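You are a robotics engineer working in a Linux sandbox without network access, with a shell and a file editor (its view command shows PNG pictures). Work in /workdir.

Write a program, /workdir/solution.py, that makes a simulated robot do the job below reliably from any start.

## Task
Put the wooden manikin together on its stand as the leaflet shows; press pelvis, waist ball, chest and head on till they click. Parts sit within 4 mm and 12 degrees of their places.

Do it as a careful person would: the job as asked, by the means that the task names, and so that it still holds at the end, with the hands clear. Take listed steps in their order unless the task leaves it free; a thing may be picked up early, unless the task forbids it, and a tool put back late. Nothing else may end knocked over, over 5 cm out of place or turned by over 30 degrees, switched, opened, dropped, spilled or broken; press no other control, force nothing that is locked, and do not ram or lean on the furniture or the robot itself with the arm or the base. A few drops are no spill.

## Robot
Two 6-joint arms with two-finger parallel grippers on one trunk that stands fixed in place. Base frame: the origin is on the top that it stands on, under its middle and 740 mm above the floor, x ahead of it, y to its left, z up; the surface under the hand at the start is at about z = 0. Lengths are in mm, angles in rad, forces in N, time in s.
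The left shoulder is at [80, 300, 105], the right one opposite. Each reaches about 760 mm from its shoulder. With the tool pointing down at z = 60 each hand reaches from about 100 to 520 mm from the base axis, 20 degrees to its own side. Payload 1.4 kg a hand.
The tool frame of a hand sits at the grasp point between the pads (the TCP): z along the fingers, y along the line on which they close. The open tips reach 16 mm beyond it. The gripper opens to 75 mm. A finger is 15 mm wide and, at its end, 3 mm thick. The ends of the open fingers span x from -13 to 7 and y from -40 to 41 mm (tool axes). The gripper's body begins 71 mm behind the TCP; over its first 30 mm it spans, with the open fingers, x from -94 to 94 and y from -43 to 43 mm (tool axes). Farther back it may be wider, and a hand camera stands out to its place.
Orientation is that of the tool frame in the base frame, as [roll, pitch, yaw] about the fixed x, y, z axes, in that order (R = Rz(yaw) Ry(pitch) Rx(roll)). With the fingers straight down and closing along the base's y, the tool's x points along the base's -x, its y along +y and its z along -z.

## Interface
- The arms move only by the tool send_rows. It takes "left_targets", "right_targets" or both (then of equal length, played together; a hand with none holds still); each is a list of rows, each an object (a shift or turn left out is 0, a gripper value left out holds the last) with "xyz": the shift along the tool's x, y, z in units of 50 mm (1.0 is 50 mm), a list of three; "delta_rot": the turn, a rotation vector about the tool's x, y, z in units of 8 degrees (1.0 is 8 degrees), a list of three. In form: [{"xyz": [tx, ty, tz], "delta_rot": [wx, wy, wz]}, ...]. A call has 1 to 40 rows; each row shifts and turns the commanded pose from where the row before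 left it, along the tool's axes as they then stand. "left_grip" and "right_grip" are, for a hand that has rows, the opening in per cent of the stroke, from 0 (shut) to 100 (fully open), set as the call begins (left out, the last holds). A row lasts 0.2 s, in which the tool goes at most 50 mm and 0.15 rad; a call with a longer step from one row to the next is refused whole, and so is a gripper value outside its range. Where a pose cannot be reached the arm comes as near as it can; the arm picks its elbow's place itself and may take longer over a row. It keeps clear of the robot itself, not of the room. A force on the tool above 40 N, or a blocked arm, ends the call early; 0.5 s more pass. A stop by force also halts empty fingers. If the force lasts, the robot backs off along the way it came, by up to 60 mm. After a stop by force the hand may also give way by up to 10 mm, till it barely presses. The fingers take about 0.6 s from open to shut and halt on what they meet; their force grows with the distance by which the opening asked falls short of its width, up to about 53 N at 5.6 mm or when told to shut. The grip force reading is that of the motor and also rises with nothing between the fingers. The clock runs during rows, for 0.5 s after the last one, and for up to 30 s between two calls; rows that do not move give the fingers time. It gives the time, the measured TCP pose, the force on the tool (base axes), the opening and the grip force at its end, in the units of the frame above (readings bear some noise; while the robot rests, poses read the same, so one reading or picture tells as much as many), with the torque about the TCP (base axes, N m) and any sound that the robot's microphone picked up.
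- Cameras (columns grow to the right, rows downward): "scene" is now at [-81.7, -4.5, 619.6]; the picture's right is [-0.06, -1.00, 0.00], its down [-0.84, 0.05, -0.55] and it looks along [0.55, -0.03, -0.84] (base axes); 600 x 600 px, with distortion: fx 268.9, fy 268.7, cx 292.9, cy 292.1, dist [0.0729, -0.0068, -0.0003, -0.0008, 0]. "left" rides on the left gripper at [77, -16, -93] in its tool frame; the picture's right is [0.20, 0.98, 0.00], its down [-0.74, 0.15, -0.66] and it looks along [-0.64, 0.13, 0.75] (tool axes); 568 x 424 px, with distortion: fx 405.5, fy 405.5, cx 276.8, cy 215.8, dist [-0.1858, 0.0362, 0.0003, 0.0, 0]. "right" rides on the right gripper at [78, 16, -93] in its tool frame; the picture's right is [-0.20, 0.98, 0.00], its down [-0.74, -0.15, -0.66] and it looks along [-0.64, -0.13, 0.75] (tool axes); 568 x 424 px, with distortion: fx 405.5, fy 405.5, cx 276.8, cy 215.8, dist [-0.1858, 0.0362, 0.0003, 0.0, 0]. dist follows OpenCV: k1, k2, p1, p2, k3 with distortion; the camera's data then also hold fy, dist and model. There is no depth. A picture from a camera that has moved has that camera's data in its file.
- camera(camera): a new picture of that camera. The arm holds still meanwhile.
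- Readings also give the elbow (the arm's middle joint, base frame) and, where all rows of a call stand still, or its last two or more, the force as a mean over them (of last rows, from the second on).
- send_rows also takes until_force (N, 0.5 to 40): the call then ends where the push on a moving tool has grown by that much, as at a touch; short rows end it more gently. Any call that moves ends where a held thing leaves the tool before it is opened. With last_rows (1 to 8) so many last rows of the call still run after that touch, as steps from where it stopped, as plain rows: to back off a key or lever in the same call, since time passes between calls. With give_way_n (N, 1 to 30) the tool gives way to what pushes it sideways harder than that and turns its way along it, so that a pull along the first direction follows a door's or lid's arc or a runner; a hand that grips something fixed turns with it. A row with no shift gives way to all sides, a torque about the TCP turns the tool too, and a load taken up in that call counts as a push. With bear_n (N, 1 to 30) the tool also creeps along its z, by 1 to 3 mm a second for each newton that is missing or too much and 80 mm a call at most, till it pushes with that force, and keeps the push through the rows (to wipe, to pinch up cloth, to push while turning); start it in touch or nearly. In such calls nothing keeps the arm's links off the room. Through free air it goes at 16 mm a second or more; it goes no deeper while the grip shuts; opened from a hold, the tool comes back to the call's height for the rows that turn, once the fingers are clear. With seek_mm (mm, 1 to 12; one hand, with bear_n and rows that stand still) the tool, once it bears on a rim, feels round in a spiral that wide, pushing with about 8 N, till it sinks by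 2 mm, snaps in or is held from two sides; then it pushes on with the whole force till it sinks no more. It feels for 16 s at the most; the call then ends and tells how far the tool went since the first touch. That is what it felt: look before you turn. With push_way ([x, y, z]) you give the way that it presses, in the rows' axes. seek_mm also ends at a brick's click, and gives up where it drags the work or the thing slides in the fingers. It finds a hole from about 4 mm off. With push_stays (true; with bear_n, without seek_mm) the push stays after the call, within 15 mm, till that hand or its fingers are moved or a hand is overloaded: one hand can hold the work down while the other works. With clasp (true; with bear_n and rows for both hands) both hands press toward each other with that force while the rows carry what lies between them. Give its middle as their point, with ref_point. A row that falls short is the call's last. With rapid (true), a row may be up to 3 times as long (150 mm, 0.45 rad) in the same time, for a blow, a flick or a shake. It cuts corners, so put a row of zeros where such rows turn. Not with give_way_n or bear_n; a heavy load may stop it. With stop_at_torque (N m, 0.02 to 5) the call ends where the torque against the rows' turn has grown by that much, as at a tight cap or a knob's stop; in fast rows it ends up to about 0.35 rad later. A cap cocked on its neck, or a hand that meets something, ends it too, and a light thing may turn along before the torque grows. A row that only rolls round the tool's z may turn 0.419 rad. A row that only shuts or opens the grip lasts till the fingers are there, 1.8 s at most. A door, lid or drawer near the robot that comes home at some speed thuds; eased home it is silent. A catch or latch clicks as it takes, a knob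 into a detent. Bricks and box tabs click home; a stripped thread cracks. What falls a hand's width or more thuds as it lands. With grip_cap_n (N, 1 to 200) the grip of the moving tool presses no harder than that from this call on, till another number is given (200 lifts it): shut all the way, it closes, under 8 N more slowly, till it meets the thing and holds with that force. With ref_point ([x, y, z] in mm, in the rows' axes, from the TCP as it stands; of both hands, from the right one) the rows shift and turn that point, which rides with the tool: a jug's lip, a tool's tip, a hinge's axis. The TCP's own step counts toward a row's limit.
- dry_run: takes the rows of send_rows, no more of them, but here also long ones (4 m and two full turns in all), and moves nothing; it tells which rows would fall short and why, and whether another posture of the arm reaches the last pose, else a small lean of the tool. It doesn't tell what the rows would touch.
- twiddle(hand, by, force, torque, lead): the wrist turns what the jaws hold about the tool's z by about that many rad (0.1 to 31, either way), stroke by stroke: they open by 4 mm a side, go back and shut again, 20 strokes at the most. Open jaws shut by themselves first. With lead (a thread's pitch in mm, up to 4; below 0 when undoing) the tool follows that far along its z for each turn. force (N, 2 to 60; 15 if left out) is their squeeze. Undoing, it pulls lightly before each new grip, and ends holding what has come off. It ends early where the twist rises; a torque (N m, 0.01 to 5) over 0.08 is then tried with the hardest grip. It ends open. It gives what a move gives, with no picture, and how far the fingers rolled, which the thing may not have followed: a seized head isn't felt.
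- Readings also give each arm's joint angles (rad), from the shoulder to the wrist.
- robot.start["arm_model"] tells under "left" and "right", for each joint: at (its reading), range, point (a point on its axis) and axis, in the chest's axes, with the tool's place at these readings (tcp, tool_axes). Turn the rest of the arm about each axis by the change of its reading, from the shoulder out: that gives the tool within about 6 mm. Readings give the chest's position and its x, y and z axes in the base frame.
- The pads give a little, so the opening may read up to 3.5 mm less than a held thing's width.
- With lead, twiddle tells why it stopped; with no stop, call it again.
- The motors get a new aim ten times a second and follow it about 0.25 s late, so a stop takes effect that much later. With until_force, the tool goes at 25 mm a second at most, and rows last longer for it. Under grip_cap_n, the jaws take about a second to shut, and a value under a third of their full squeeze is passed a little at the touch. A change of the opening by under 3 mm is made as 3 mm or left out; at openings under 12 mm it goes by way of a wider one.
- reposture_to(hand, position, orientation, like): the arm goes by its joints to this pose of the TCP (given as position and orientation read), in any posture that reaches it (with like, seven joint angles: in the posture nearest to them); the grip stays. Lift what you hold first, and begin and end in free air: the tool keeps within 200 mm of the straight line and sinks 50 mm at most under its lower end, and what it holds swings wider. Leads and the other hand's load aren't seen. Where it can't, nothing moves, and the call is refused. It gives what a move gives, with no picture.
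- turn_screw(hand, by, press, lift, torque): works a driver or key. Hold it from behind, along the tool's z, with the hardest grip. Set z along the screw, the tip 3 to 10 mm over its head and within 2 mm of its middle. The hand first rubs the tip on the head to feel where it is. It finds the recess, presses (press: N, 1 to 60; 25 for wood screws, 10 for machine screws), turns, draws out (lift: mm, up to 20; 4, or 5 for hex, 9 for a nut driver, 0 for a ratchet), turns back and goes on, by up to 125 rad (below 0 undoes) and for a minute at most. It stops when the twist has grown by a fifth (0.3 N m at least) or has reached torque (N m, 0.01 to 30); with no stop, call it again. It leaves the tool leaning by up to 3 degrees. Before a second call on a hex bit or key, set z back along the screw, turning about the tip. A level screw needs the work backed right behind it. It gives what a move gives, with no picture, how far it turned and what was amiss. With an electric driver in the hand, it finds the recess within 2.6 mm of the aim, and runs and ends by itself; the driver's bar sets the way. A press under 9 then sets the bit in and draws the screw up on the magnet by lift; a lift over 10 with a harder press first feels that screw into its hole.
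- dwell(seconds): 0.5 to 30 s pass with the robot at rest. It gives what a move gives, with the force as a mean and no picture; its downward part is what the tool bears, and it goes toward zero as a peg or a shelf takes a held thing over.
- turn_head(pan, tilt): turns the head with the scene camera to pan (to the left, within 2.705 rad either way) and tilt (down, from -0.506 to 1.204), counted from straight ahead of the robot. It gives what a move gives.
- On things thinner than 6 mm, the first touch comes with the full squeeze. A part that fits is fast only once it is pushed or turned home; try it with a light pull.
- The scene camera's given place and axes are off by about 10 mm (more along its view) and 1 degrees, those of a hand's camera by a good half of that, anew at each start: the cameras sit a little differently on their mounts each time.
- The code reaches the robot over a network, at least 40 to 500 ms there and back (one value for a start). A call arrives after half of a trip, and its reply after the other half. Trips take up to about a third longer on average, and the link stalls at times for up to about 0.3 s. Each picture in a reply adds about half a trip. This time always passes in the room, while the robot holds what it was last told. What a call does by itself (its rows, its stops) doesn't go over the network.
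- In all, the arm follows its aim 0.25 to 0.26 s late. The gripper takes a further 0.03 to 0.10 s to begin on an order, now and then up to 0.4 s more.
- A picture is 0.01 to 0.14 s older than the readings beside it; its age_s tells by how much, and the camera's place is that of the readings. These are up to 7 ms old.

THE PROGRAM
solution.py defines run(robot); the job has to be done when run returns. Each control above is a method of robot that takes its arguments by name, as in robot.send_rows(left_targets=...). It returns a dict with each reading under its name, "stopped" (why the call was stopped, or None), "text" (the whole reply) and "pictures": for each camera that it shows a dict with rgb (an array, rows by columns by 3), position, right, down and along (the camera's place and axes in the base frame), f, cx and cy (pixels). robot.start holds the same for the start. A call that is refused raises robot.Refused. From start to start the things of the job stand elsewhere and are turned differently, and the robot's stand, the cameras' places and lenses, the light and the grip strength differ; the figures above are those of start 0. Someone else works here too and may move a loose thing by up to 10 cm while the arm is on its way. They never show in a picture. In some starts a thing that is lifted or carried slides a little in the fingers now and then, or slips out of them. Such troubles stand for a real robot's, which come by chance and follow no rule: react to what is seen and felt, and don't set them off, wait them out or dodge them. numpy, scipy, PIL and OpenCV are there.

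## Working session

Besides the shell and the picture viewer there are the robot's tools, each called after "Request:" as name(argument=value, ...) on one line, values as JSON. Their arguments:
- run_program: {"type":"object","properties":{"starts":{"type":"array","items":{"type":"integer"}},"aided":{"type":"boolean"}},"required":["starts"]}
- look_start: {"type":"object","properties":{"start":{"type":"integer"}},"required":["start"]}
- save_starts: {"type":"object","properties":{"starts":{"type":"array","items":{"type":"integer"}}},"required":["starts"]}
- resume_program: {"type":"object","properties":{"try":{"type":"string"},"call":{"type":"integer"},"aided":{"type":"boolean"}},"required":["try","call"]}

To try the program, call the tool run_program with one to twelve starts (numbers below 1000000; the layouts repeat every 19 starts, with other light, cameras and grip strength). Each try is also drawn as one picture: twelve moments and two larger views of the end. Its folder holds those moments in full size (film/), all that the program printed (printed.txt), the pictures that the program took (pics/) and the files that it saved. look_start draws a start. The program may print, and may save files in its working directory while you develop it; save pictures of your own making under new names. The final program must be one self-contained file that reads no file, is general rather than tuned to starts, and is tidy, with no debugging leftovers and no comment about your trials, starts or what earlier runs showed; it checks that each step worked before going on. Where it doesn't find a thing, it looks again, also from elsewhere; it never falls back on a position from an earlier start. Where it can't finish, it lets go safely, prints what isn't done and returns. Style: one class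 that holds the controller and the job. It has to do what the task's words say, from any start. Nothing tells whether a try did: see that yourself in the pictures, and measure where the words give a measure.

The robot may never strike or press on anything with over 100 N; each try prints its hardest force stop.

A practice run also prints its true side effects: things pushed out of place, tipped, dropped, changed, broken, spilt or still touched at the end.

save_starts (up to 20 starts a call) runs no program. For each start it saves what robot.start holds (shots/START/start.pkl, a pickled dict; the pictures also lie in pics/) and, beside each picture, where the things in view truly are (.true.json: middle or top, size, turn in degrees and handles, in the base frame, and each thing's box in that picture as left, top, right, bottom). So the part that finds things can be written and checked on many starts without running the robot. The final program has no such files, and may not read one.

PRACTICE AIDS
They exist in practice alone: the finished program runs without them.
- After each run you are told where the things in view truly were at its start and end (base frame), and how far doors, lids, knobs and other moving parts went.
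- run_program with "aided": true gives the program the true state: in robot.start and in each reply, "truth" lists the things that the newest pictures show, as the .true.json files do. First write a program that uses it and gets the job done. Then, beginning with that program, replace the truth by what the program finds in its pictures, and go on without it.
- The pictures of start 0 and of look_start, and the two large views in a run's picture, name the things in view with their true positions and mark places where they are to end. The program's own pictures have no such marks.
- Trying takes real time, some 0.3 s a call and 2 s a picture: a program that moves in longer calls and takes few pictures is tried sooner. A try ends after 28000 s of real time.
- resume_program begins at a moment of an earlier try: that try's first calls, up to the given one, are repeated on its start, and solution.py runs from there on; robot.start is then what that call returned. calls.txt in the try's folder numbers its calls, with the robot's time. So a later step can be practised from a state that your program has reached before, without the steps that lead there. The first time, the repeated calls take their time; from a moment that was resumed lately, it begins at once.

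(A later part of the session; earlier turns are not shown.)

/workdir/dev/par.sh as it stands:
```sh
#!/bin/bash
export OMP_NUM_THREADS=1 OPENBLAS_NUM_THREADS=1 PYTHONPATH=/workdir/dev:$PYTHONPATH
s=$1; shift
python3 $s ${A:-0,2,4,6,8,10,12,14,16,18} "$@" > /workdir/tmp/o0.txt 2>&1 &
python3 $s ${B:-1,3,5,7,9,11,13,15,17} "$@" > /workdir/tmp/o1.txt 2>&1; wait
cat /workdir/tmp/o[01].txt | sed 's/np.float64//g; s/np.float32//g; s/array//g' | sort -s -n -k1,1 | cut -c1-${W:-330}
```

```bash
cd /workdir/dev; (./par.sh t30.py > /workdir/tmp/t30.txt 2>&1 &) ; cat src/00_head.py src/50_core.py
```

```text
"""Puts the wooden drawing manikin together on its stand.

Lengths are in mm, angles in rad. A pose is a 4 x 4 matrix. A part's own frame has its origin in the
middle of its underside and its z along its length.
"""
from contextlib import suppress
from itertools import combinations, product
from types import SimpleNamespace as Record

import cv2
import numpy as np
from scipy import ndimage, sparse
from scipy.sparse.csgraph import connected_components
from scipy.spatial import ConvexHull, cKDTree
from scipy.spatial.distance import cdist
from scipy.spatial.transform import Rotation
from scipy.special import softmax

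HANDS = ("left", "right")
SIDE = {"left": 1.0, "right": -1.0}
OTHER = {"left": "right", "right": "left"}
UP = np.array([0.0, 0.0, 1.0])


# ---------------------------------------------------------------- poses

def turn(vector):
    """The rotation matrix of a rotation vector, or of each of several."""
    return Rotation.from_rotvec(np.asarray(vector, float)).as_matrix()


def turn_vector(matrix):
    return Rotation.from_matrix(matrix).as_rotvec()


def about(axis, angle):
    """The rotation matrix about axis 0, 1 or 2, for an angle or an array of angles."""
    angle = np.asarray(angle, float)
    i, j = (axis + 1) % 3, (axis + 2) % 3
    matrix = np.zeros(angle.shape + (3, 3))
    matrix[..., axis, axis] = 1
    matrix[..., i, i] = matrix[..., j, j] = np.cos(angle)
    matrix[..., j, i] = np.sin(angle)
    matrix[..., i, j] = -np.sin(angle)
    return matrix


def make_pose(rotation=np.eye(3), position=(0, 0, 0)):
    rotation, position = np.asarray(rotation, float), np.asarray(position, float)
    pose = np.zeros(np.broadcast_shapes(rotation.shape[:-2], position.shape[:-1]) + (4, 4))
    pose[..., :3, :3], pose[..., :3, 3], pose[..., 3, 3] = rotation, position, 1
    return pose


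def shift(vector):
    return make_pose(position=vector)


def inverse(pose):
    back = np.swapaxes(pose[..., :3, :3], -1, -2)
    return make_pose(back, -(back @ pose[..., :3, 3:])[..., 0])


def carry(pose, points):
    """Points given in a pose's frame, in the frame that the pose is given in."""
    origin = pose[:3, 3] if pose.ndim == 2 else pose[..., None, :3, 3]
    return np.asarray(points, float) @ np.swapaxes(pose[..., :3, :3], -1, -2) + origin


def nudge(pose, step):
    """The pose shifted by step[:3] and turned about its own origin by step[3:], both in the base axes."""
    return make_pose(turn(step[3:]) @ pose[:3, :3], pose[:3, 3] + step[:3])


def deviation(pose, reference):
    """The nudge that takes the reference to the pose."""
    return np.r_[pose[:3, 3] - reference[:3, 3], turn_vector(pose[:3, :3] @ reference[:3, :3].T)]


def unit(vector):
    vector = np.asarray(vector, float)
    return vector / np.maximum(np.linalg.norm(vector, axis=-1, keepdims=True), 1e-12)


def cross_matrix(vector):
    return np.cross(np.eye(3), np.asarray(vector, float)[..., None, :])


def angle_between(a, b):
    return np.arccos(np.clip(np.sum(unit(a) * unit(b), -1), -1, 1))


def heading_of(pose):
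    return np.arctan2(pose[1, 0], pose[0, 0])




# ---------------------------------------------------------------- the controller and the job

ROW_SHIFT, ROW_TURN, MOST_ROWS = 50.0, np.radians(8), 40
PARK = np.radians([-25, -35, 115, 45, 90, 0])
SURVEY = {"left": np.radians([[13, -34, 106, 80, 106, -76], [52, 18, 74, 75, 131, -106], [64, 21, 63, 80, 120, -55],
                              [42, 33, 40, 70, 108, 10], [45, 6, 77, 68, 49, 56], [38, 4, 87, 78, 36, 65],
                              [36, -6, 88, 63, 48, 86], [51, 7, 86, 46, 31, 75], [25, -30, 109, 80, 76, 103],
                              [11, -9, 85, 80, 31, 80], [-12, -4, 88, 78, 34, 89], [23, -1, 123, -29, 41, 82]]),
          "right": np.radians([[4, -22, 116, 77, 32, 63], [-3, -31, 107, 65, 30, 92], [-4, -31, 107, 75, 62, 75],
                               [43, -18, 91, 78, 88, 104], [44, 5, 89, 62, 50, 87], [19, 16, 77, 61, 39, 101],
                               [37, -7, 124, -19, 115, 82], [53, 5, 77, 80, 110, -58], [34, 23, 52, 76, 95, -46],
                               [-4, -18, 105, 65, 102, -105], [11, -27, 107, 80, 103, -106],
                               [5, -40, 119, 80, 117, -100], [42, -2, 118, -6, 142, -78]])}
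UNSEEN_HEIGHT = 190.0
MAST = np.array([(0, 0, z, 45) for z in range(0, 640, 40)], float)
TRAVEL_MARGIN, CRUISING_HEIGHT = 8.0, 110.0
DOUBTFUL, STILL_THERE, FOUND, CERTAIN = 0.25, 0.33, 0.48, 0.62             # shares of a thing's outline
# How far a view may be from where the joint readings put it.
FIXED_VIEW, SURVEY_VIEW, LOOSE_VIEW = np.repeat([(0.05, 0.0002), (0.25, 0.0008), (1.2, 0.004)], 3, axis=1)
GRIP_FORCE, PRESS_FORCES = 30.0, (4, 7, 10, 13, 16, 20, 24, 28, 32)
LIFT, HOVER = 30.0, 3.5
# Ways to go about a grasp: how much wider than the part the fingers open, how much of the room round the hand is
# given up, from how far the hand comes straight on, and how far it rises and draws back with the part.
PICKING = Record(spare=15, slack=0, standoff=40, rise=LIFT, back=0)
SQUEEZING = Record(spare=8, slack=4.5, standoff=40, rise=9, back=40)
UNHOOKING = Record(spare=9, slack=0, standoff=40, rise=20, back=0)
PRISING = Record(spare=8, slack=4.5, standoff=40, rise=20, back=0)
MEETING = Record(spare=11, slack=0, standoff=60, rise=0, back=0)
LEAVING = Record(spare=10, slack=0, standoff=40, rise=LIFT, back=0)
FITTING = Record(spare=7, slack=0, standoff=40, rise=22, back=0)
MEETING_LOW, MEETING_HIGH = (170, -170, 150), (330, 130, 300)
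STOPOVER_COST, HANDOVER_COST = 1.5, 3.0
MOST_MOVES, MOST_SETBACKS = 150, 12

Setback = RuntimeError


class ManikinBuilder:
    def __init__(self, robot):
        self.robot = robot
        self.reading = robot.start
        self.chance = np.random.default_rng(0)
        self.arms = {hand: Record(errors=np.zeros(ERROR_COUNT), play=np.zeros(6), trim=np.zeros(3), aim=self.read_pose(hand),
                                  mount=None, held=None, grasp=None, width=0.0, purpose=None, barred=[], tried=[])
                     for hand in HANDS}
        self.things, self.seats, self.furniture = [], make_seats(), MAST
        self.figure = None                  # the stand with the parts that are on it
        self.clues, self.searched = [], []  # places at which to look for missing things, and those looked at
        self.clicked = False

    # ------------------------------------------------------------ readings

    def read_pose(self, hand):
        rotation = Rotation.from_euler("xyz", self.reading[hand + "_orientation"]).as_matrix()
        return make_pose(rotation, self.reading[hand + "_position"])

    def joints(self, hand):
        return solve_joints(hand, self.read_pose(hand))

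    def gap(self, hand):
        return float(self.reading[hand + "_finger_gap"])

    def has_lost_hold(self, hand):
        arm = self.arms[hand]
        return arm.held is not None and self.gap(hand) < max(arm.width - 5, 1.5)

    def links(self, hand, joints, play=0.0):
        return true_links(hand, joints, play, self.arms[hand].errors)

    def tool(self, hand):
        """Where the tool truly is."""
        return self.links(hand, self.joints(hand), self.arms[hand].play)[-1]

    def joints_for(self, hand, pose):
        """The joint readings at which the tool truly has a pose, or each of several."""
        errors = self.arms[hand].errors
        angles = solve_joints(hand, inverse(foot_error(hand, errors)) @ pose)
        return angles - errors[6:12] - sag(hand, angles)

    # ------------------------------------------------------------ moving

    def send(self, hand, aims, rest=0, **options):
        """Takes the commanded pose through some poses. A move that is cut short is a setback."""
        arm = self.arms[hand]
        aims = list(aims)
        aims += [aims[-1] if aims else arm.aim] * rest
        for first in range(0, len(aims), MOST_ROWS):
            batch = aims[first:first + MOST_ROWS]
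            steps = [inverse(a) @ b for a, b in zip([arm.aim] + batch, batch)]
            rows = [{"xyz": (step[:3, 3] / ROW_SHIFT).tolist(),
                     "delta_rot": (turn_vector(step[:3, :3]) / ROW_TURN).tolist()} for step in steps]
            before = self.joints(hand)
            self.reading = self.robot.send_rows(**{hand + "_targets": rows}, **options)
            arm.play = np.clip(arm.play + np.nan_to_num(self.joints(hand) - before) / 0.003, -1, 1)
            arm.aim = batch[-1]
            self.clicked |= any(sound in str(self.reading.get("heard")) for sound in ("snap", "click"))
            self.log_move(hand, len(rows), options)  #D
            if self.reading["stopped"] or "out of reach" in self.reading["text"]:
                reason = self.reading["stopped"] or "out of reach"
                self.reset_aim(hand)
                raise Setback(f"the {hand} arm stopped: {reason}")
            if self.has_lost_hold(hand):
                raise Setback(f"the {arm.held.kind.name} has left the tool")

    def reset_aim(self, hand):
        """Makes the pose at which a stopped arm has come to rest its commanded one."""
        arm, reading = self.arms[hand], self.robot.dwell(seconds=1.5)
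        self.reading = reading
        arm.aim, arm.trim = self.read_pose(hand), np.zeros(3)
        with suppress(self.robot.Refused):
            self.reading = self.robot.reposture_to(hand=hand, position=reading[hand + "_position"],
                                                   orientation=reading[hand + "_orientation"],
                                                   like=reading[hand + "_joint angles"])

    def grip(self, hand, gap, **options):
        """Opens the fingers to a gap, or shuts them."""
        gap = min(gap, OPEN_GAP)
        if not gap or abs(gap - self.gap(hand)) > 2.5:
            self.send(hand, [], 1, **{hand + "_grip": float(100 * gap / OPEN_GAP)}, **options)

    def glide(self, hand, pose, step=10.0, rest=0):
        """Takes the tool straight to a pose."""
        arm = self.arms[hand]
        joints = self.joints_for(hand, pose)
        if joint_room(joints) < 0:
            raise Setback(f"the {hand} arm does not reach")
        way = deviation(shift(arm.trim) @ link_poses(hand, joints)[-1], arm.aim)
        count = int(max(np.linalg.norm(way[:3]), 170 * np.linalg.norm(way[3:])) / step) + 1
        self.send(hand, [nudge(arm.aim, way * share) for share in np.arange(1, count + 1) / count], rest)

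    def settle(self, hand, pose, within, step=10.0):
        """Glides to a pose and trims the command till the soft joints have truly got there."""
        for _ in range(3):
            self.glide(hand, pose, step, rest=1)
            miss = deviation(pose, self.tool(hand))[:3]
            if np.linalg.norm(miss * (1, 1, 0.45)) < within:
                break
            self.arms[hand].trim = self.arms[hand].trim + np.clip(0.7 * miss, -3, 3)

    def ease(self, hand, way, stir=0.0):
        """Shifts the command slowly. With a radius to stir by it circles on the way, so that what touches slides."""
        count = max(int(np.linalg.norm(way) / 1.2) + 1, int(4 * stir))
        shares = np.arange(1, count + 1) / count
        circles = about(2, np.arange(count) * 1.3 + self.chance.uniform(0, 7))[..., 0]
        ways = np.outer(shares, way) + circles * stir * np.sqrt(np.sin(np.pi * shares).clip(0))[:, None]
        self.send(hand, shift(ways) @ self.arms[hand].aim, 1)

    def follow(self, hand, path, step=28.0, rest=0):
        """Goes along straight lines between joint readings."""
        arm = self.arms[hand]
        arm.trim = np.zeros(3)
        last, aims = solve_joints(hand, arm.aim), []
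        for joints in path:
            fine = link_poses(hand, np.linspace(last, joints, 21))[-1]
            rates = [(np.linalg.norm(way[:3]) / step, np.linalg.norm(way[3:]) / (step * 0.0045))
                     for way in map(deviation, fine[1:], fine[:-1])]
            aims += list(link_poses(hand, np.linspace(last, joints, int(20 * np.max(rates)) + 2)[1:])[-1])
            last = joints
        try:
            self.send(hand, aims, rest)
        except Setback as setback:
            onward = solve_joints(hand, np.array(aims))
            nearest = joint_span(onward, self.joints(hand)).argmin()
            if "left the tool" not in str(setback):
                arm.barred.append(onward[min(nearest + 2, len(aims) - 1)])
            raise
        if len(aims) > 3:
            lately = self.joints(hand) - solve_joints(hand, aims[-3])
            arm.play = np.where(np.abs(lately) > 0.012, np.sign(lately), arm.play)

    def standing_off(self, hand, tool, manner):
        """The pose from which the tool comes straight on to another: as far back as is wanted and within reach."""
        poses = tool @ shift(np.outer(np.linspace(0.3, 1, 8) * -manner.standoff, UP))
        return poses[np.nonzero(joint_room(self.joints_for(hand, poses)) > 0.02)[0].max(initial=0)]

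    def travel(self, hand, joints, rest=0):
        """Goes to some joint readings round all that is in the way, the other arm going aside if need be."""
        path = self.find_path(hand, self.joints(hand), joints)
        aside = None if path else self.find_path(OTHER[hand], self.joints(OTHER[hand]), PARK)
        if aside:
            self.follow(OTHER[hand], aside)
            path = self.find_path(hand, self.joints(hand), joints)
        if not path:
            raise Setback(f"the {hand} arm finds no clear way")
        self.follow(hand, path, rest=rest)

    # ------------------------------------------------------------ keeping clear

    def obstacles(self, *without):
        """The furniture and the things that no hand holds, as rows of (x, y, z, radius)."""
        return np.concatenate([self.furniture] + [as_balls(carry(thing.pose, thing.kind.skin), 0.5) for thing in self.things
                                                  if thing.pose is not None and thing not in without
                                                  and not self.holder(thing)])

    def link_cover(self, hand, joints):
        """An arm without its hand, as rows of (x, y, z, radius)."""
        middles, radii = arm_balls(self.links(hand, joints))
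        return np.r_[np.c_[middles, radii + 24], [np.r_[arm_foot(hand) - UP * 30, 90]]]

    def arm_cover(self, hand, joints=None, margin=12.0):
        """An arm with its hand and load, as rows of (x, y, z, radius)."""
        joints = self.joints(hand) if joints is None else joints
        tool = self.links(hand, joints)[-1]
        return np.r_[self.link_cover(hand, joints), as_balls(carry(tool, hand_skin(hand, self.gap(hand))), margin),
                     as_balls(carry(tool, self.load(hand)), margin - 9)]

    def holder(self, thing):
        return next((hand for hand, arm in self.arms.items() if arm.held is thing), None)

    def load(self, hand):
        """Points on what a hand holds, in the tool's frame."""
        arm = self.arms[hand]
        return np.zeros((0, 3)) if arm.held is None else carry(arm.grasp, arm.held.kind.rough_skin)

    def floor(self, points, grow=4.0):
        """The height of what things rest on under each point, with the board taken as somewhat larger."""
        if self.figure is None:
            return np.full(points.shape[:-1], UNSEEN_HEIGHT)
        off_board = np.abs((points[..., :2] - self.board[:2, 3]) @ self.board[:2, :2]) - BOARD_HALF
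        return np.where(np.maximum(off_board[..., 0], off_board[..., 1]) < grow, BOARD_TOP, 0.0)

    def on_table(self, thing):
        return middle_of(thing)[2] < 60 and carry(thing.pose, thing.kind.points)[:, 2].min() < BOARD_TOP + 10

    def headroom(self, hand, tools, gaps, load=np.zeros((0, 3))):
        """For each tool pose, how high hand and load are over the table."""
        fingers, palm = hand_corners(hand, tools, gaps)
        points = np.concatenate([fingers, palm - UP * 7, carry(tools, load)], -2)
        return (points[..., 2] - self.floor(points)).min(-1)

    def clearance(self, hand, joints, gaps, balls, load=np.zeros((0, 3))):
        """For each row of joint readings, how far arm, hand and load are from some balls."""
        links = self.links(hand, joints)
        room = np.array([hand_room(hand, tool, gap, balls) for tool, gap in zip(links[-1], np.broadcast_to(gaps, len(joints)))])
        middles, radii = arm_balls(links)
        room = np.min([room, own_room(hand, links), (middles[..., 2] - radii).min(1) - 2], 0)
        for barred in self.arms[hand].barred:
            room = np.minimum(room, joint_span(joints, barred) / 4 - 10)
        coarse = balls[np.unique(np.round(balls[:, :3] / 16) @ (1, 1e3, 1e6), return_index=True)[1]]
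        for middle, radius in zip(middles.transpose(1, 0, 2), radii):
            room = np.minimum(room, (cdist(middle, coarse[:, :3]) - coarse[:, 3]).min(1) - radius - 8)
        if len(load):
            distance, nearest = cKDTree(balls[:, :3]).query(carry(links[-1], load))
            room = np.minimum(room, (distance - balls[nearest, 3]).min(1))
        return room

    def find_path(self, hand, start, goal):
        """A list of joint readings that rises, crosses over the loose things and sinks to the goal, or None."""
        balls = np.r_[self.obstacles(), self.arm_cover(OTHER[hand])]
        gap, load = self.gap(hand), self.load(hand)

        def room(joints):
            return np.minimum(self.clearance(hand, joints, gap, balls, load),
                              self.headroom(hand, self.links(hand, joints)[-1], gap, load) - level)

        def is_free(a, b):
            line = np.linspace(a, b, int(joint_span(a, b) / 9) + 2)
            needed = np.minimum(TRAVEL_MARGIN, (margins + 0.1 * joint_span(line[:, None], ends)).min(1))
            return all((room(line[k::4]) >= needed[k::4]).all() for k in range(min(4, len(line))))

        level, ends = 0.0, np.array([start, goal])
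        margins, raised, heights = room(ends) - 1, [], []
        if margins[1] < -1:
            return None
        for end in ends:
            tool = self.links(hand, end)[-1]
            height = self.headroom(hand, tool, gap, load)
            for rise in np.linspace(max(CRUISING_HEIGHT - height, 0) if self.figure else 0, 0, 4):
                joints = self.joints_for(hand, shift(UP * rise) @ tool) if rise else end
                if not rise or joint_room(joints) > 0.05 and is_free(end, joints):
                    break
            raised.append(joints)
            heights.append(height + rise)
        level, ends = max(min(*heights, CRUISING_HEIGHT) - 30, 0), np.array(raised)
        margins = np.minimum(room(ends) - 1, TRAVEL_MARGIN)
        between = connect(*ends, is_free, self.chance)
        return between and [joints for joints, last in zip([*between, goal], [start, *between])
                            if joints is goal or joint_span(joints, last) > 1]
```

```bash
cd /workdir/dev; cat src/70_planning.py
```

```text
    # ------------------------------------------------------------ planning

    def seat_pose(self, seat):
        return self.figure.pose @ seat_on_stand(seat)

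    def pose_costs(self, hand, tools, gaps, manner, balls=None):
        """What it costs to take or leave something at each of some tool poses; infinite where that cannot be done.

        Without balls only the table and the arm's reach are minded. A hand that already holds a part
        makes do with less room.
        """
        holds = self.arms[hand].held is not None
        slack, costs = max(manner.slack, 4.0 * holds), np.full(len(tools), np.inf)
        keep = np.nonzero(tools[:, 2, 2] < 0.35 + slack / 20)[0]
        keep = keep[joint_room(solve_joints(hand, tools[keep])) > 0]
        keep = keep[self.headroom(hand, tools[keep], gaps[keep]) > 1.8 - slack / 2 - 4 * holds]
        if not len(keep):
            return costs
        stages = [tools[keep] @ shift(UP * -manner.standoff * share) for share in (0, 0.5, 1)]
        stages.append(shift(UP * manner.rise) @ tools[keep] @ shift(UP * -manner.back))
        joints = np.array([self.joints_for(hand, stage) for stage in stages]).reshape(4, -1, 6)
        ease, room = (joint_room(joints) + np.c_[[0, 0.03, 0.1, 0]]).min(0), np.full(len(keep), AMPLE_ROOM)
        balls = None if balls is None else np.r_[balls, self.link_cover(OTHER[hand], PARK)]
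        for stage, stricter in zip(joints, (0, 0, slack * 0.8, 0)) if balls is not None else ():
            alive = (ease > 0.06 - slack / 100) & (room > 1.5 - slack)
            if alive.any():
                room[alive] = np.minimum(room[alive], self.clearance(hand, stage[alive], gaps[keep][alive], balls) - stricter)
        costs[keep] = np.where((ease > 0.06 - slack / 100) & (room > 1.5 - slack), 1.5 * (1 - ease / 0.35).clip(0) ** 2
                               + 3 * (1 - room / 9).clip(0) ** 2, np.inf)
        for tried in self.arms[hand].tried:
            costs[keep] += 2 * np.exp(-(np.nan_to_num(joint_span(joints[0], tried)) / 120) ** 2)
        return costs

    def grasp_costs(self, hand, kind, pose, manner, wanted=True, balls=None, grasps=None):
        """The cost of each grasp with a part at a pose, for each of the part's spins."""
        grasps = grasps or kind.grasps
        costs = np.full((len(grasps.poses), len(kind.spins)), np.inf)
        i, j = np.nonzero(np.broadcast_to(wanted & (grasps.fit | (manner is not FITTING)), costs.shape[::-1]).T)
        tools = (pose @ kind.spins)[j] @ grasps.poses[i]
        costs[i, j] = self.pose_costs(hand, tools, opening(grasps.widths[i], manner), manner, balls)
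        if manner is FITTING:
            pixels = project(self.mount(hand), (inverse(tools) @ pose)[:, :3, 3])[0]
            steepness = unit((pose - tools @ self.mount(hand))[:, :3, 3])[:, 2]
            costs[i, j] += 5 * steepness ** 2 + (np.abs(pixels - CENTRE) > 0.7 * CENTRE).any(1)
        else:
            costs[i, j] += 0.6 * (1 + tools[:, 2, 2])
        return costs

    def taking_costs(self, thing, manner):
        """For each hand, what it costs to take a thing with each grasp and spin."""
        balls = self.obstacles(thing)
        grasps = thing.kind.grasps
        return {hand: self.grasp_costs(hand, thing.kind, thing.pose, manner, grasps.fit | self.on_table(thing), balls)
                - grasps.worth[:, None] for hand in HANDS}

    def fitting_costs(self, thing, goals):
        """For each hand, what it costs to fit a part at the best of some goals with each grasp."""
        balls = self.obstacles(thing)
        return {hand: np.min([self.grasp_costs(hand, thing.kind, goal, FITTING, balls=balls).min(1) for goal in goals], 0)
                for hand in HANDS}

    def plan_direct(self, thing, taking, onward, purpose):
        """The cheapest grasp for a thing, given what each costs to take and to go on with."""
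        kind, totals = thing.kind, np.array([taking[hand] + onward[hand][:, None] for hand in HANDS])
        side, number, spin = np.unravel_index(totals.argmin(), totals.shape)
        return Record(cost=totals.min(), hand=HANDS[side], thing=thing, purpose=purpose, width=kind.grasps.widths[number],
                      grasp=kind.spins[spin] @ kind.grasps.poses[number])

    def plan_stopover(self, thing, taking, fitting):
        """The cheapest grasp with which to put a thing down more handily."""
        balls, (poses, costs) = self.obstacles(thing), self.stopovers(thing, fitting)
        onward = {hand: np.full(len(taking[hand]), np.inf) for hand in HANDS}
        costs, best = costs + STOPOVER_COST + 2 * thing.stopovers, np.inf
        for k, hand in product(costs.argsort(), HANDS):
            wanted = taking[hand].min(1) + costs[k] < best - 0.5
            if wanted.any():
                wanted[(taking[hand].min(1) + self.grasp_costs(hand, thing.kind, poses[k], LEAVING, wanted).min(1))
                       .argsort()[200 // len(thing.kind.spins):]] = False
                leaving = self.grasp_costs(hand, thing.kind, poses[k], LEAVING, wanted, balls).min(1) + costs[k]
                if (taking[hand].min(1) + leaving).min() < best: thing.goal = poses[k]  #D
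                onward[hand] = np.minimum(onward[hand], leaving)
                best = min(best, (taking[hand].min(1) + leaving).min())
        return self.plan_direct(thing, taking, onward, "put down")

    def plan_handover(self, thing, giver, grasps, widths, costs, fitting):
        """How a hand that holds a part with one of some grasps can pass it to the other hand for fitting.

        Gives the giving hand's plan, with its joint readings at the meeting and the other hand's plan.
        """
        kind, taker, best = thing.kind, OTHER[giver], Record(cost=np.inf)
        onward = np.where(kind.grasps.widths > THIN, fitting[taker] - kind.grasps.worth, np.inf)
        if not np.isfinite(costs).any() or not np.isfinite(onward).any():
            return best
        i, j = (self.chance.choice(len(each), 3000, p=softmax(-each / 1.5)) for each in (costs, onward))
        takes = self.chance.choice(kind.spins, 3000) @ kind.grasps.poses[j]
        relative, totals = inverse(grasps[i]) @ takes, costs[i] + onward[j] + HANDOVER_COST
        pairs = np.nonzero(relative[:, 2, 2] < 0.1)[0][:500]
        rooms = np.array([hands_room(giver, relative[k], widths[i[k]], kind.grasps.widths[j[k]]) for k in pairs])
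        totals[pairs] += 3 * (1 - rooms / 10).clip(0) ** 2
        pairs = pairs[rooms > 2]
        tools = make_pose(Rotation.random(12000, self.chance).as_matrix(), self.chance.uniform(MEETING_LOW, MEETING_HIGH, (12000, 3)))
        tools = tools[joint_room(solve_joints(giver, tools)) > 0.25]
        balls = self.obstacles(thing)
        for k in pairs[totals[pairs].argsort()][:60]:
            if totals[k] > best.cost:
                break
            ease = joint_room(solve_joints(taker, tools @ relative[k]))
            for tool in tools[(-ease).argsort()[:min(8, (ease > 0.2).sum())]]:
                giving = self.joints_for(giver, tool @ shift(np.outer([0, -MEETING.standoff], UP)))
                taking = self.joints_for(taker, tool @ relative[k] @ shift(np.outer([0, -MEETING.standoff], UP)))
                if (joint_room(np.r_[giving, taking]).min() > 0.15
                        and self.clearance(giver, giving, OPEN_GAP, balls, carry(inverse(grasps[i[k]]), kind.rough_skin)).min() > 10
                        and self.clearance(taker, taking, OPEN_GAP, balls).min() > 10
                        and self.clearance(taker, taking[1:], OPEN_GAP, self.arm_cover(giver, giving[0])).min() > 2):
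                    best = Record(cost=totals[k], hand=giver, thing=thing, purpose="hand over", width=widths[i[k]],
                                  grasp=grasps[i[k]], joints=giving[0],
                                  then=Record(hand=taker, thing=thing, purpose="fit", manner=MEETING,
                                              width=kind.grasps.widths[j[k]], grasp=takes[k]))
                    break
        return best

    def plan_part(self, thing, goals, tight):
        """The cheapest way to begin taking a loose part to one of some goals, or else just to a free spot."""
        manner = ((UNHOOKING, PRISING), (PICKING, SQUEEZING))[int(self.on_table(thing))][tight]
        kind, taking = thing.kind, self.taking_costs(thing, manner)
        if not np.isfinite([*taking.values()]).any():
            return Record(cost=np.inf)
        fitting = self.fitting_costs(thing, goals) if goals else None
        plans = [self.plan_direct(thing, taking, fitting, "fit")] if goals else []
        if not plans or plans[0].cost > STOPOVER_COST + 2:
            plans.append(self.plan_stopover(thing, taking, fitting))
        if goals and min(plan.cost for plan in plans) > HANDOVER_COST + 2:
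            grasps = (kind.spins @ kind.grasps.poses[:, None]).reshape(-1, 4, 4)
            plans += [self.plan_handover(thing, hand, grasps, kind.grasps.widths.repeat(len(kind.spins)), taking[hand].ravel(), fitting)
                      for hand in HANDS]
        return Record(**vars(min(plans, key=lambda plan: plan.cost)), manner=manner)

    def free_spots(self, thing):
        """Places on the table with room round them, before the stand and to either side of it."""
        places = np.mgrid[130:430:10, -270:230:10].reshape(2, -1).T
        balls = self.obstacles(thing)
        balls = balls[balls[:, 2] < 120]
        distance, nearest = cKDTree(balls[:, :2]).query(places)
        on_edge = self.floor(places, 45) != self.floor(places, -45)
        room = np.minimum(distance - balls[nearest, 3], 85) - 100 * on_edge
        spots = np.array([places[(room - 0.2 * np.linalg.norm(places - wish, axis=1)).argmax()]
                          for wish in ((190, 0), (300, 140), (300, -170))])
        return np.c_[spots, self.floor(spots)]

    def stopovers(self, thing, fitting):
        """Poses in which a part could be put down to be taken anew, and what it costs to go on from each.

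        From standing it is to go to its seat, from lying to its seat or to standing. A foot may be left
        leaning, for it settles on its sole.
        """
        kind, balls, spots = thing.kind, self.obstacles(thing), self.free_spots(thing)
        hands, unknown, standing = HANDS if fitting else (), HANDOVER_COST + 6, []
        for spot, rotation in product(spots, headings(kind, np.eye(3), 18) if kind is not ARM else ()):
            pose, cost = resting(kind, rotation, spot), unknown + self.chance.random()
            for hand in hands:
                onward = fitting[hand] - kind.grasps.worth
                wanted = onward <= np.sort(onward[np.isfinite(onward)])[:150 // len(kind.spins)].max(initial=-9)
                cost = min(cost, (onward + self.grasp_costs(hand, kind, pose, PICKING, wanted, balls).min(1)).min())
            standing += [(resting(kind, rotation @ about(0, lean), spot), cost + 2 * abs(lean))
                         for lean in ((0, 0.42, -0.42) if kind is FOOT else (0,))]
        lying = [resting(kind, rotation, spot) for spot, rest in product(spots, kind.rests) if rest[2, 2] < 0.99
                 for rotation in headings(kind, rest, 12)]
        costs = unknown + self.chance.random(len(lying))
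        for hand in hands:
            taking = np.array([self.grasp_costs(hand, kind, pose, PICKING, kind.grasps.fit).min(1) for pose in lying])
            onward, wanted = fitting[hand], np.isfinite(taking).any(0)
            for pose, cost in standing if kind.symmetry else ():
                onward = np.minimum(onward, self.grasp_costs(hand, kind, pose, LEAVING, wanted).min(1) + cost + STOPOVER_COST)
            costs = np.minimum(costs, (taking + onward - kind.grasps.worth).min(1))
        both = standing + [(pose, cost + 2 * (1 - pose[2, 2])) for pose, cost in zip(lying, costs)]
        return [pose for pose, _ in both], np.array([cost for _, cost in both])

    def last_resorts(self, hand):
        """Poses just over free spots that the held part gets into with the fingers pointing down."""
        arm = self.arms[hand]
        spots = self.free_spots(arm.held)[:, None] + UP * CRUISING_HEIGHT
        tools = make_pose(about(2, np.arange(12) * np.pi / 6) @ about(1, np.pi), spots).reshape(-1, 4, 4)
        tools[:, 2, 3] -= self.headroom(hand, tools, self.gap(hand), self.load(hand)) - 2
        return tools @ arm.grasp

    def plan_placing(self, hand, goals, manner, extras=0.0):
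        """Which of some poses suits the held part as it lies in the fingers: its number, spun form and cost, or None."""
        arm = self.arms[hand]
        kind, balls = arm.held.kind, self.obstacles()
        grasps = Record(poses=inverse(arm.grasp)[None], widths=np.array([self.gap(hand) + 1.5]), fit=True)
        costs = np.array([self.grasp_costs(hand, kind, goal, manner, balls=balls, grasps=grasps)[0] for goal in goals])
        costs += np.reshape(extras, (-1, 1))
        number, spin = np.unravel_index(costs.argmin(), costs.shape)
        log('placing costs',costs.min(1)[:4],costs.min())  #D
        return Record(number=number, pose=goals[number] @ kind.spins[spin], cost=costs.min()) if np.isfinite(costs.min()) else None

    def camera_posts(self, hand, point, dips, distances, count):
        """Random joint readings at which a hand's camera looks at a point, with the camera's places."""
        heading, roll, nod, shake, dip, distance = self.chance.uniform(
            *zip((0, 2 * np.pi), (0, 2 * np.pi), (-0.33, 0.05), (-0.25, 0.25), dips, distances), (count, 6)).T
        rotations = about(2, heading) @ about(1, np.pi / 2 + dip) @ about(2, roll)
        eyes = point - rotations[..., 2] * distance[:, None]
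        tools = make_pose(rotations @ about(0, nod) @ about(1, shake), eyes) @ inverse(self.mount(hand))
        keep = np.nonzero(joint_room(solve_joints(hand, tools)) > 0.14)[0]
        keep = keep[self.headroom(hand, tools[keep], OPEN_GAP, self.load(hand)) > 20]
        return self.joints_for(hand, tools[keep]), eyes[keep]

    def best_posts(self, hand, point, joints, eyes, costs, balls, screens):
        """Of some posts for a camera, the cheap ones that have room and a clear sight of a point: their numbers and costs."""
        keep = costs.argsort()[:1500]
        keep = keep[self.clearance(hand, joints[keep], OPEN_GAP, balls, self.load(hand)) >= AMPLE_ROOM][:50] if len(keep) else keep
        screens = screens + [(piece, thing.pose, 2.0, thing) for thing in self.things for piece in thing.kind.pieces
                             if thing.pose is not None and not self.holder(thing)
                             and np.linalg.norm((carry(thing.pose, piece.middle) - point)[:2]) > 27]
        marks = point + np.array(list(product((-10, 10), (-14, 14), (-8, 2, 14))))
        for k in keep:
            own_hand = hand_screens(hand, self.links(hand, joints[k])[-1], OPEN_GAP)
            costs[k] += 5 * np.any([hidden_by(piece, carry(inverse(pose), eyes[k]), carry(inverse(pose), marks), margin)
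                                    for piece, pose, margin, _ in screens + own_hand], 0).mean()
        return keep[costs[keep].argsort()]

    def plan_watching(self, hand, point, working, dip):
        """Joint readings, best first, from which a hand's camera sees a point across the other camera's view.

        The other arm is to go through some joint readings.
        """
        joints, eyes = self.camera_posts(hand, point, (-0.25, 1.0), (170, 300), 40000)
        other, ways = OTHER[hand], unit(point - eyes)
        other_tool = self.links(other, working[0])[-1]
        other_way = unit(point - (other_tool @ self.mount(other))[:3, 3])
        costs = (3 * (ways @ other_way) ** 2 + 3 * (ways[:, 2] + dip) ** 2 + np.linalg.norm(point - eyes, axis=1) / 120
                 + joint_span(joints, self.joints(hand)) / 1500)
        balls = np.concatenate([self.obstacles(), *(self.arm_cover(other, stage, 25) for stage in working)])
        keep = self.best_posts(hand, point, joints, eyes, costs, balls, hand_screens(other, other_tool, self.gap(other), PALM))
        log('watch',len(keep),costs[keep][:2],ways[keep[:1]],other_way)  #D
        return joints[keep]

    def plan_viewing(self, point, views):
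        """A hand and joint readings for one more view of a point from above, unlike the views that there are."""
        offers = []
        for hand in HANDS:
            joints, eyes = self.camera_posts(hand, point, (0.6, 1.45), (270, 380), 6000)
            costs = (joint_span(joints, self.joints(hand)) / 1200 + (self.arms[hand].held is not None)
                     + (1 - self.headroom(hand, self.links(hand, joints)[-1], OPEN_GAP) / CRUISING_HEIGHT).clip(0) * 5)
            for view in views:
                costs += 3 * np.exp(-(angle_between(eyes - point, view.pose[:3, 3] - point) / 0.5) ** 2)
            offers += [(costs[k], hand, joints[k]) for k in self.best_posts(hand, point, joints, eyes, costs, self.obstacles(), [])[:1]]
        if not offers:
            raise Setback("no camera gets a view")
        return min(offers, key=lambda offer: offer[0])[1:]
```

```bash
cd /workdir/dev; cat src/80_handling.py src/90_job.py
```

```text
    # ------------------------------------------------------------ picking up and putting down

    def views_of(self, thing, hand):
        """A view from a hand, and one from the other hand if that holds the thing."""
        return [self.shoot(hand)] + ([self.shoot(OTHER[hand], LOOSE_VIEW)] if self.arms[OTHER[hand]].held is thing else [])

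    def close_on(self, plan):
        """Looks at a thing from close by and shuts the fingers on it. Gives False if it is not where the plan has it."""
        hand, thing, arm = plan.hand, plan.thing, self.arms[plan.hand]
        planned, gap = thing.pose, opening(plan.width, plan.manner)
        arm.tried.append(self.joints_for(hand, planned @ plan.grasp))
        self.grip(hand, gap)
        self.travel(hand, self.joints_for(hand, self.standing_off(hand, planned @ plan.grasp, plan.manner)), rest=3)
        self.recheck(self.views_of(thing, hand), thing)
        if thing.pose is None or np.linalg.norm(deviation(thing.pose, planned)[:3]) > 5:
            return False
        thing.pose = nearest_spin(thing.kind, thing.pose, planned)
        self.glide(hand, thing.pose @ plan.grasp @ shift(UP * -plan.manner.standoff * 0.45))
        self.settle(hand, thing.pose @ plan.grasp, 1.6, step=6)
        self.look_closely(plan)
        tool = thing.pose @ plan.grasp
        self.grip(hand, 0, grip_cap_n=GRIP_FORCE)
        if not max(plan.width - 4.5, 1.5) < self.gap(hand) < plan.width + 3:
            self.grip(hand, max(gap, LEAST_GAP))
            self.glide(hand, self.standing_off(hand, tool, plan.manner))
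            if not self.holder(thing):
                self.lose(thing)
            raise Setback(f"the fingers missed the {thing.kind.name}")
        arm.held, arm.width, arm.purpose = thing, self.gap(hand), plan.purpose
        arm.grasp = inverse(self.tool(hand)) @ thing.pose
        arm.grasp[1, 3] = inverse(plan.grasp)[1, 3]
        return True

    def look_closely(self, plan):
        """Sees the thing between the open fingers, and shifts the hand if they are not round the right place."""
        hand, thing, before = plan.hand, plan.thing, plan.thing.pose
        views = self.views_of(thing, hand)
        self.refit(views, [expect(thing, (1.0, 1.0, 0.03, 0.05), before)], [before])
        thing.pose = nearest_spin(thing.kind, thing.pose, before) if thing.support > FOUND else before
        log('  close',thing.support,thing.seen,deviation(thing.pose,before)*[1,1,1,57,57,57],deviation(thing.pose@plan.grasp,self.tool(hand))[:3]); self.snap('close',views,[thing],carry(self.tool(hand),UP*0),40)  #D
        if np.linalg.norm(deviation(thing.pose @ plan.grasp, before @ plan.grasp)[:3]) > 1.5:
            self.settle(hand, thing.pose @ plan.grasp, 1.6, step=6)

    def draw_off(self, hand, rise):
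        """Raises the held part. Where it binds on its peg or in its socket, it is eased back and tried with a lean."""
        arm, tool = self.arms[hand], self.tool(hand)
        start = arm.aim
        for attempt in range(6):
            lean = self.chance.normal(0, 0.012 * attempt, 3)
            self.send(hand, [nudge(start, np.r_[UP * rise, lean] * share) for share in (0.25, 0.5, 0.75, 1)], 2)
            log('  drawn',deviation(self.tool(hand),tool)*[1,1,1,57,57,57])  #D
            if self.tool(hand)[2, 3] > tool[2, 3] + rise - 10:
                return
            self.send(hand, [start], 1)
            self.ease(hand, -UP, 2.0)
        part = arm.held
        self.let_go(hand, LEAVING)
        raise Setback(f"the {part.kind.name} does not come off")

    def pick(self, plan):
        """Takes a loose part up and sees how it lies in the fingers. One that is not as expected is to be put down."""
        hand, part, manner = plan.hand, plan.thing, plan.manner
        if not self.close_on(plan):
            return
        raised, part.haunt = shift(UP * manner.rise) @ part.pose @ plan.grasp, part.pose
        if not self.on_table(part):
            self.draw_off(hand, PRISING.rise)
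        self.glide(hand, raised, step=6, rest=2)
        if manner.back:
            self.glide(hand, raised @ shift(UP * -manner.back), step=6, rest=2)
        self.follow_load(hand, [self.shoot(hand)])
        if part.seen > 40 and part.support < DOUBTFUL:
            self.arms[hand].purpose = "put down"

    def hand_over(self, plan):
        """Holds a part out to the other hand, and lets go once that has it."""
        giver, taker = plan.hand, plan.then.hand
        self.travel(giver, plan.joints, rest=2)
        self.follow_load(giver, [self.shoot(giver)])
        plan.thing.pose = self.tool(giver) @ self.arms[giver].grasp
        slid = deviation(plan.thing.pose @ plan.then.grasp, self.tool(giver) @ inverse(plan.grasp) @ plan.then.grasp)
        if np.linalg.norm(slid * (1, 1, 1, 25, 25, 25)) < 3 and self.close_on(plan.then):
            self.let_go(giver, MEETING)
            self.follow_load(taker, [self.shoot(taker), self.shoot(giver, LOOSE_VIEW)])

    def follow_load(self, hand, views, others=(), thorough=True):
        """Finds how the held part lies in the fingers, in which it may have turned or slid."""
        arm, tool = self.arms[hand], self.tool(hand)
        pads = tool @ make_pose(about(0, np.pi / 2), UP * 5)
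        part = expect(arm.held, (2, 1, 0.04, 0.12), tool @ arm.grasp, pads)
        turned = pads @ make_pose(about(2, [0, 0.17, -0.17, 0.35, -0.35])) @ inverse(pads) @ part.pose
        guesses = [*turned, *shift(np.outer([-5, -10], UP)) @ part.pose]
        self.refit(views, [part, *others], guesses if thorough else guesses[:1])
        log('  in hand',deviation(part.pose,tool@arm.grasp)*[1,1,1,57,57,57],part.support,part.seen,*[(t.support.round(2),t.seen,(deviation(t.pose,t.prior)*[1,1,1,57,57,57]).round(1)) for t in others]); self.snap('held',views,[part,*others],carry(part.pose,UP*8),None if part.kind is not ARM else 45)  #D
        if part.support > STILL_THERE:
            arm.grasp = inverse(tool) @ part.pose

    def let_go(self, hand, manner):
        """Takes the push off, opens the fingers and draws the hand back."""
        arm, tool = self.arms[hand], self.tool(hand)
        part, arm.trim = arm.held, UP * arm.trim[2].clip(0, 4)
        self.glide(hand, tool, step=6)
        part.pose, arm.held = self.tool(hand) @ arm.grasp, None
        self.grip(hand, max(opening(self.gap(hand) + 1.5, manner), LEAST_GAP))
        self.glide(hand, self.standing_off(hand, shift(UP * 4) @ tool, manner), step=7, rest=2)

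    def put_down(self, hand, pose):
        """Sets the held part down on the table and looks how it has come to rest."""
        arm = self.arms[hand]
        part = arm.held
        self.travel(hand, self.joints_for(hand, shift(UP * LIFT) @ pose @ inverse(arm.grasp)), rest=2)
        self.follow_load(hand, [self.shoot(hand)])
        self.settle(hand, shift(UP * 5) @ pose @ inverse(arm.grasp), 2.0, step=6)
        self.ease(hand, -UP * ((self.tool(hand) @ arm.grasp - pose)[2, 3] + 4))
        self.let_go(hand, LEAVING)
        pose = upright(pose, self.floor(pose[:3, 3])) if pose[2, 2] > 0.9 else pose
        part.pose, part.stopovers = make_pose(pose[:3, :3], (*part.pose[:2, 3], pose[2, 3])), part.stopovers + 1
        self.recheck([self.shoot(hand)], part)

    # ------------------------------------------------------------ fitting a part

    def both_views(self, hand):
        """A view from the working hand and one from the watching hand."""
        expect(self.figure, (1.5, 0.8, 0.004, 0.015), upright(self.figure.pose, BOARD_TOP))
        return [self.shoot(hand), self.shoot(OTHER[hand], LOOSE_VIEW)]

    def line_up(self, hand, seat):
        """Brings the held part to just over its peg, going by both cameras."""
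        arm = self.arms[hand]
        for attempt in range(5):
            self.follow_load(hand, self.both_views(hand), [self.figure], thorough=attempt < 2)
            if self.figure.support < STILL_THERE / 2:
                self.lose(self.figure)
                raise Setback("the stand is not where it was")
            pose = self.tool(hand) @ arm.grasp
            goal = shift(UP * (seat.lead + HOVER)) @ nearest_spin(seat.kind, self.seat_pose(seat), pose)
            miss = deviation(goal, pose)
            log('  miss',miss*[1,1,1,57,57,57])  #D
            if attempt and np.linalg.norm(miss * (1, 1, 0.3, 35, 35, 30)) < 1.5 + 0.2 * attempt:
                return
            self.settle(hand, goal @ inverse(arm.grasp), 1.0, step=4)

    def offset(self, hand, seat):
        """Where the held part is from its seat."""
        return (self.tool(hand) @ self.arms[hand].grasp - self.seat_pose(seat))[:3, 3]

    def is_on(self, hand, seat):
        return self.offset(hand, seat)[2] < max(seat.lead / 2, seat.kind.tight + 1.2)

    def feel_down(self, hand, seat):
        """Lowers the held part in steps that keep it over its seat, stirring where it sticks. Gives whether it went on."""
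        offset, stalls = self.offset(hand, seat), 0
        for _ in range(14):
            entered = offset[2] < seat.lead - 3
            if offset[2] < max(seat.kind.tight, 1.0) or stalls > 3:
                break
            depth = max(offset[2] + 0.5, 3) if entered else 1.5 if stalls else 3.0
            self.ease(hand, np.r_[np.clip(-0.7 * offset[:2], -1.5, 1.5), -depth], 1.2 + 0.6 * stalls)
            before, offset = offset, self.offset(hand, seat)
            stalls = stalls + 1 if before[2] - offset[2] < 0.8 and offset[2] < seat.lead + 1 else 0
            log('  down',offset,stalls)  #D
        return self.is_on(hand, seat)

    def insert(self, hand, seat):
        """Lets the held part down over its peg, lifting it and lining it up anew as long as it stays on the tip."""
        for _ in range(6):
            self.line_up(hand, seat)
            above = self.arms[hand].aim
            if self.feel_down(hand, seat):
                self.follow_load(hand, self.both_views(hand), [self.figure])
                log('  seated',self.offset(hand, seat))  #D
                if self.is_on(hand, seat):
                    return
            self.ease(hand, deviation(shift(UP * 6) @ above, self.arms[hand].aim)[:3])
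        self.arms[hand].purpose = "put down"
        raise Setback(f"the {seat.name} does not go on")

    def press(self, hand, seat):
        """Pushes the held part straight down, harder and harder, till it clicks.

        The joints are springs, so each is commanded past its place by what its share of the push takes.
        """
        arm, start = self.arms[hand], self.offset(hand, seat)
        resting_joints, trim = solve_joints(hand, arm.aim), arm.trim
        ways, points = joint_axes(hand, self.links(hand, self.joints(hand)))
        levers = np.cross(ways, self.seat_pose(seat)[:3, 3] - points)
        unread = JOINT_SAG[:, None] / 1000 * levers
        give, push = levers / JOINT_STIFFNESS[:, None] + unread, np.zeros(3)
        self.grip(hand, 0, grip_cap_n=200)
        for force in PRESS_FORCES:
            slip = self.offset(hand, seat) + levers.T @ unread @ push - start * (1, 1, 0)
            log('  press',push,slip,self.reading.get(hand+'_mean force'),self.clicked)  #D
            if self.clicked or np.linalg.norm(slip[:2]) > 5 or slip[2] < -8:
                break
            push = np.r_[0.5 * slip[:2], force]
            self.follow(hand, [resting_joints - give @ push], step=6, rest=2)
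        self.follow(hand, [resting_joints], step=12, rest=1)
        arm.trim = trim

    def fit_part(self, hand, seat, goal):
        """Puts the held part on its seat while the other hand's camera watches."""
        arm, watcher = self.arms[hand], OTHER[hand]
        part, tool = arm.held, goal @ inverse(arm.grasp)
        stages = self.joints_for(hand, np.array([shift(UP * FITTING.rise) @ tool, tool, self.standing_off(hand, tool, FITTING)]))
        self.grip(watcher, OPEN_GAP)
        posts = self.plan_watching(watcher, goal[:3, 3] + UP * seat.lead, stages, 0.3 if part.kind is ARM else 0.05)
        self.travel(hand, stages[0], rest=1)
        for joints in posts[:20:4]:
            path = self.find_path(watcher, self.joints(watcher), joints)
            if path:
                self.follow(watcher, path, rest=3)
                break
        self.clicked = False
        self.insert(hand, seat)
        for _ in range(3):
            if part.kind.tight and not self.clicked:
                self.press(hand, seat)
        self.let_go(hand, FITTING)
        self.confirm(hand, seat, part)

    def confirm(self, hand, seat, part):
        """Looks whether a part that was let go sits on its seat. If so, it belongs to the figure from now on."""
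        pose = nearest_spin(part.kind, self.seat_pose(seat), part.pose)
        views = self.both_views(hand)
        expect(part, (0.5, 1.0, 0.015, 0.1), pose)
        self.refit(views, [part, self.figure], shift(np.outer([0, 4, 8], UP)) @ pose)
        miss = deviation(nearest_spin(part.kind, part.pose, self.seat_pose(seat)), self.seat_pose(seat))
        log('LEFT',seat.name,miss*[1,1,1,57,57,57],part.support,part.seen,self.clicked); self.snap('left',views,[part,self.figure],carry(part.pose,UP*8),45)  #D
        if part.support < STILL_THERE and not self.clicked:
            part.pose = pose
            self.lose(part)
        elif self.clicked or np.linalg.norm(miss[:2]) < 3 and miss[2] < 2.2 + part.kind.tight and np.linalg.norm(miss[3:]) < 0.15:
            seat.pose, seat.fast = seat_on_stand(seat), self.clicked or not part.kind.tight
            self.things.remove(part)
            self.figure.kind = joined(self.figure.kind, part.kind, seat.pose)
            for arm in self.arms.values():
                arm.tried, arm.barred = [], []

    # ------------------------------------------------------------ the job

    def look_round(self):
        """Raises both arms, calibrates them and finds the kit."""
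        self.things = []
        for hand in HANDS:
            if self.tool(hand)[2, 3] < UNSEEN_HEIGHT:
                self.follow(hand, [self.joints(hand) - (0, 0.35, 0, 0, 0, 0)])
            self.travel(hand, PARK)
        views = self.survey()
        self.keep_survey(views)  #D
        self.find_kit(views, self.calibrate(views))
        self.things += [make_thing(kind) for kind in LOOSE_KINDS]
        self.clues = self.find_loose(views, carry(self.board, (-140, 0, 0))[:2], np.array([280, 420]))
        self.furnish()

    def take_next(self, kind, goals):
        """Picks up a part of a kind. If no hand gets at one, a part that is in the way is taken instead."""
        loose = [thing for thing in self.things if thing.kind.rests and thing.pose is not None]
        wanted = [thing for thing in loose if thing.kind is kind]
        near = sorted((min(np.linalg.norm(middle_of(thing) - middle_of(each)) for each in wanted), number)
                      for number, thing in enumerate(loose) if thing.kind is not kind and thing.kind is not ARM)
        choices = [(wanted, goals)] + [([loose[number]], []) for distance, number in near if distance < 130]
        for (things, aims), tight in product(choices, (False, True)):
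            plan = min((self.plan_part(thing, aims, tight) for thing in things), key=lambda plan: plan.cost)
            if np.isfinite(plan.cost):
                log('PLAN',plan.thing.kind.name,plan.hand,plan.purpose,plan.manner.spare,plan.cost,plan.thing.pose[:3,3],plan.width,plan.grasp[:3,3],plan.grasp[:3,2])  #D
                return self.pick(plan)
        raise Setback(f"no hand gets at the {kind.name}")

    def deliver(self, hand, seats):
        """Fits the held part to one of some seats. If the grasp does not allow that, it is passed on or put down."""
        arm, part = self.arms[hand], self.arms[hand].held
        goals = [self.seat_pose(seat) for seat in seats if seat.kind is part.kind]
        found = arm.purpose == "fit" and self.plan_placing(hand, goals, FITTING)
        if found:
            return self.fit_part(hand, seats[found.number], found.pose)
        fitting = self.fitting_costs(part, goals) if goals else None
        poses, costs = self.stopovers(part, fitting)
        found = self.plan_placing(hand, poses, LEAVING, costs + STOPOVER_COST + 2 * part.stopovers)
        if goals and (arm.purpose != "put down" or not found):
            plan = self.plan_handover(part, hand, inverse(arm.grasp)[None], [self.gap(hand) + 1.5], np.zeros(1), fitting)
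            log('handover',plan.cost,'put down',found and found.cost)  #D
            if plan.cost < (found.cost if found else np.inf):
                return self.hand_over(plan)
        found = found or self.plan_placing(hand, self.last_resorts(hand), LEAVING)
        if not found:
            raise Setback(f"there is no place to put the {part.kind.name} down")
        self.put_down(hand, found.pose)

    def advance(self, seats):
        """Makes the next move towards filling some seats of one kind."""
        holding = [hand for hand in HANDS if self.arms[hand].held]
        needed = [thing for thing in self.missing() if thing is self.figure or thing.kind is seats[0].kind]
        if len(holding) > 1:
            self.let_go(min(holding, key=lambda hand: self.arms[hand].purpose == "fit"), MEETING)
        elif self.missing() and self.clues:
            self.search()
            if not self.missing():
                self.clues = []
                self.furnish()
        elif needed:
            self.clues = [np.array([x, y, 0.0]) for x, y in product((200, 420), (250, -50, -350))]
            raise Setback(f"the {needed[0].kind.name} is not to be seen")
        elif holding:
            self.deliver(holding[0], seats)
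        else:
            self.take_next(seats[0].kind, [self.seat_pose(seat) for seat in seats])

    def take_stock(self):
        """After a setback, finds out whether the hands still hold their parts."""
        for hand, arm in self.arms.items():
            if arm.held:
                self.reading = self.robot.dwell(seconds=1.0)
                if self.has_lost_hold(hand):
                    part, arm.held = arm.held, None
                    if not self.holder(part):
                        part.pose = self.tool(hand) @ arm.grasp
                        self.lose(part, fallen=True)

    def finish(self):
        """Puts down what is still held, takes the hands away and tells how far the job has got."""
        for hand, arm in self.arms.items():
            with suppress(Setback, self.robot.Refused):
                if arm.held:
                    arm.purpose = "put down"
                    self.deliver(hand, [])
            with suppress(Setback, self.robot.Refused):
                self.travel(hand, PARK)
        undone = [seat.name + (" is not on" if seat.pose is None else " has not clicked") for seat in self.seats if not seat.fast]
        print("Not done: the " + ", the ".join(undone) + "." if undone else "The manikin is put together.")

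    def build(self):
        setbacks = []
        for _ in range(MOST_MOVES):
            empty = [seat for seat in self.seats if seat.pose is None]
            if not empty or setbacks.count(len(empty)) >= MOST_SETBACKS:
                break
            self.checkpoint()  #D
            try:
                if self.figure is None:
                    self.look_round()
                else:
                    self.advance([seat for seat in empty if seat.kind is empty[0].kind])
            except (Setback, self.robot.Refused) as setback:
                print("Setback:", setback)
                log('SETBACK',setback); self.count_setback()  #D
                setbacks.append(len(empty))
                self.take_stock()
        self.finish()


def run(robot):
    ManikinBuilder(robot).build()
```

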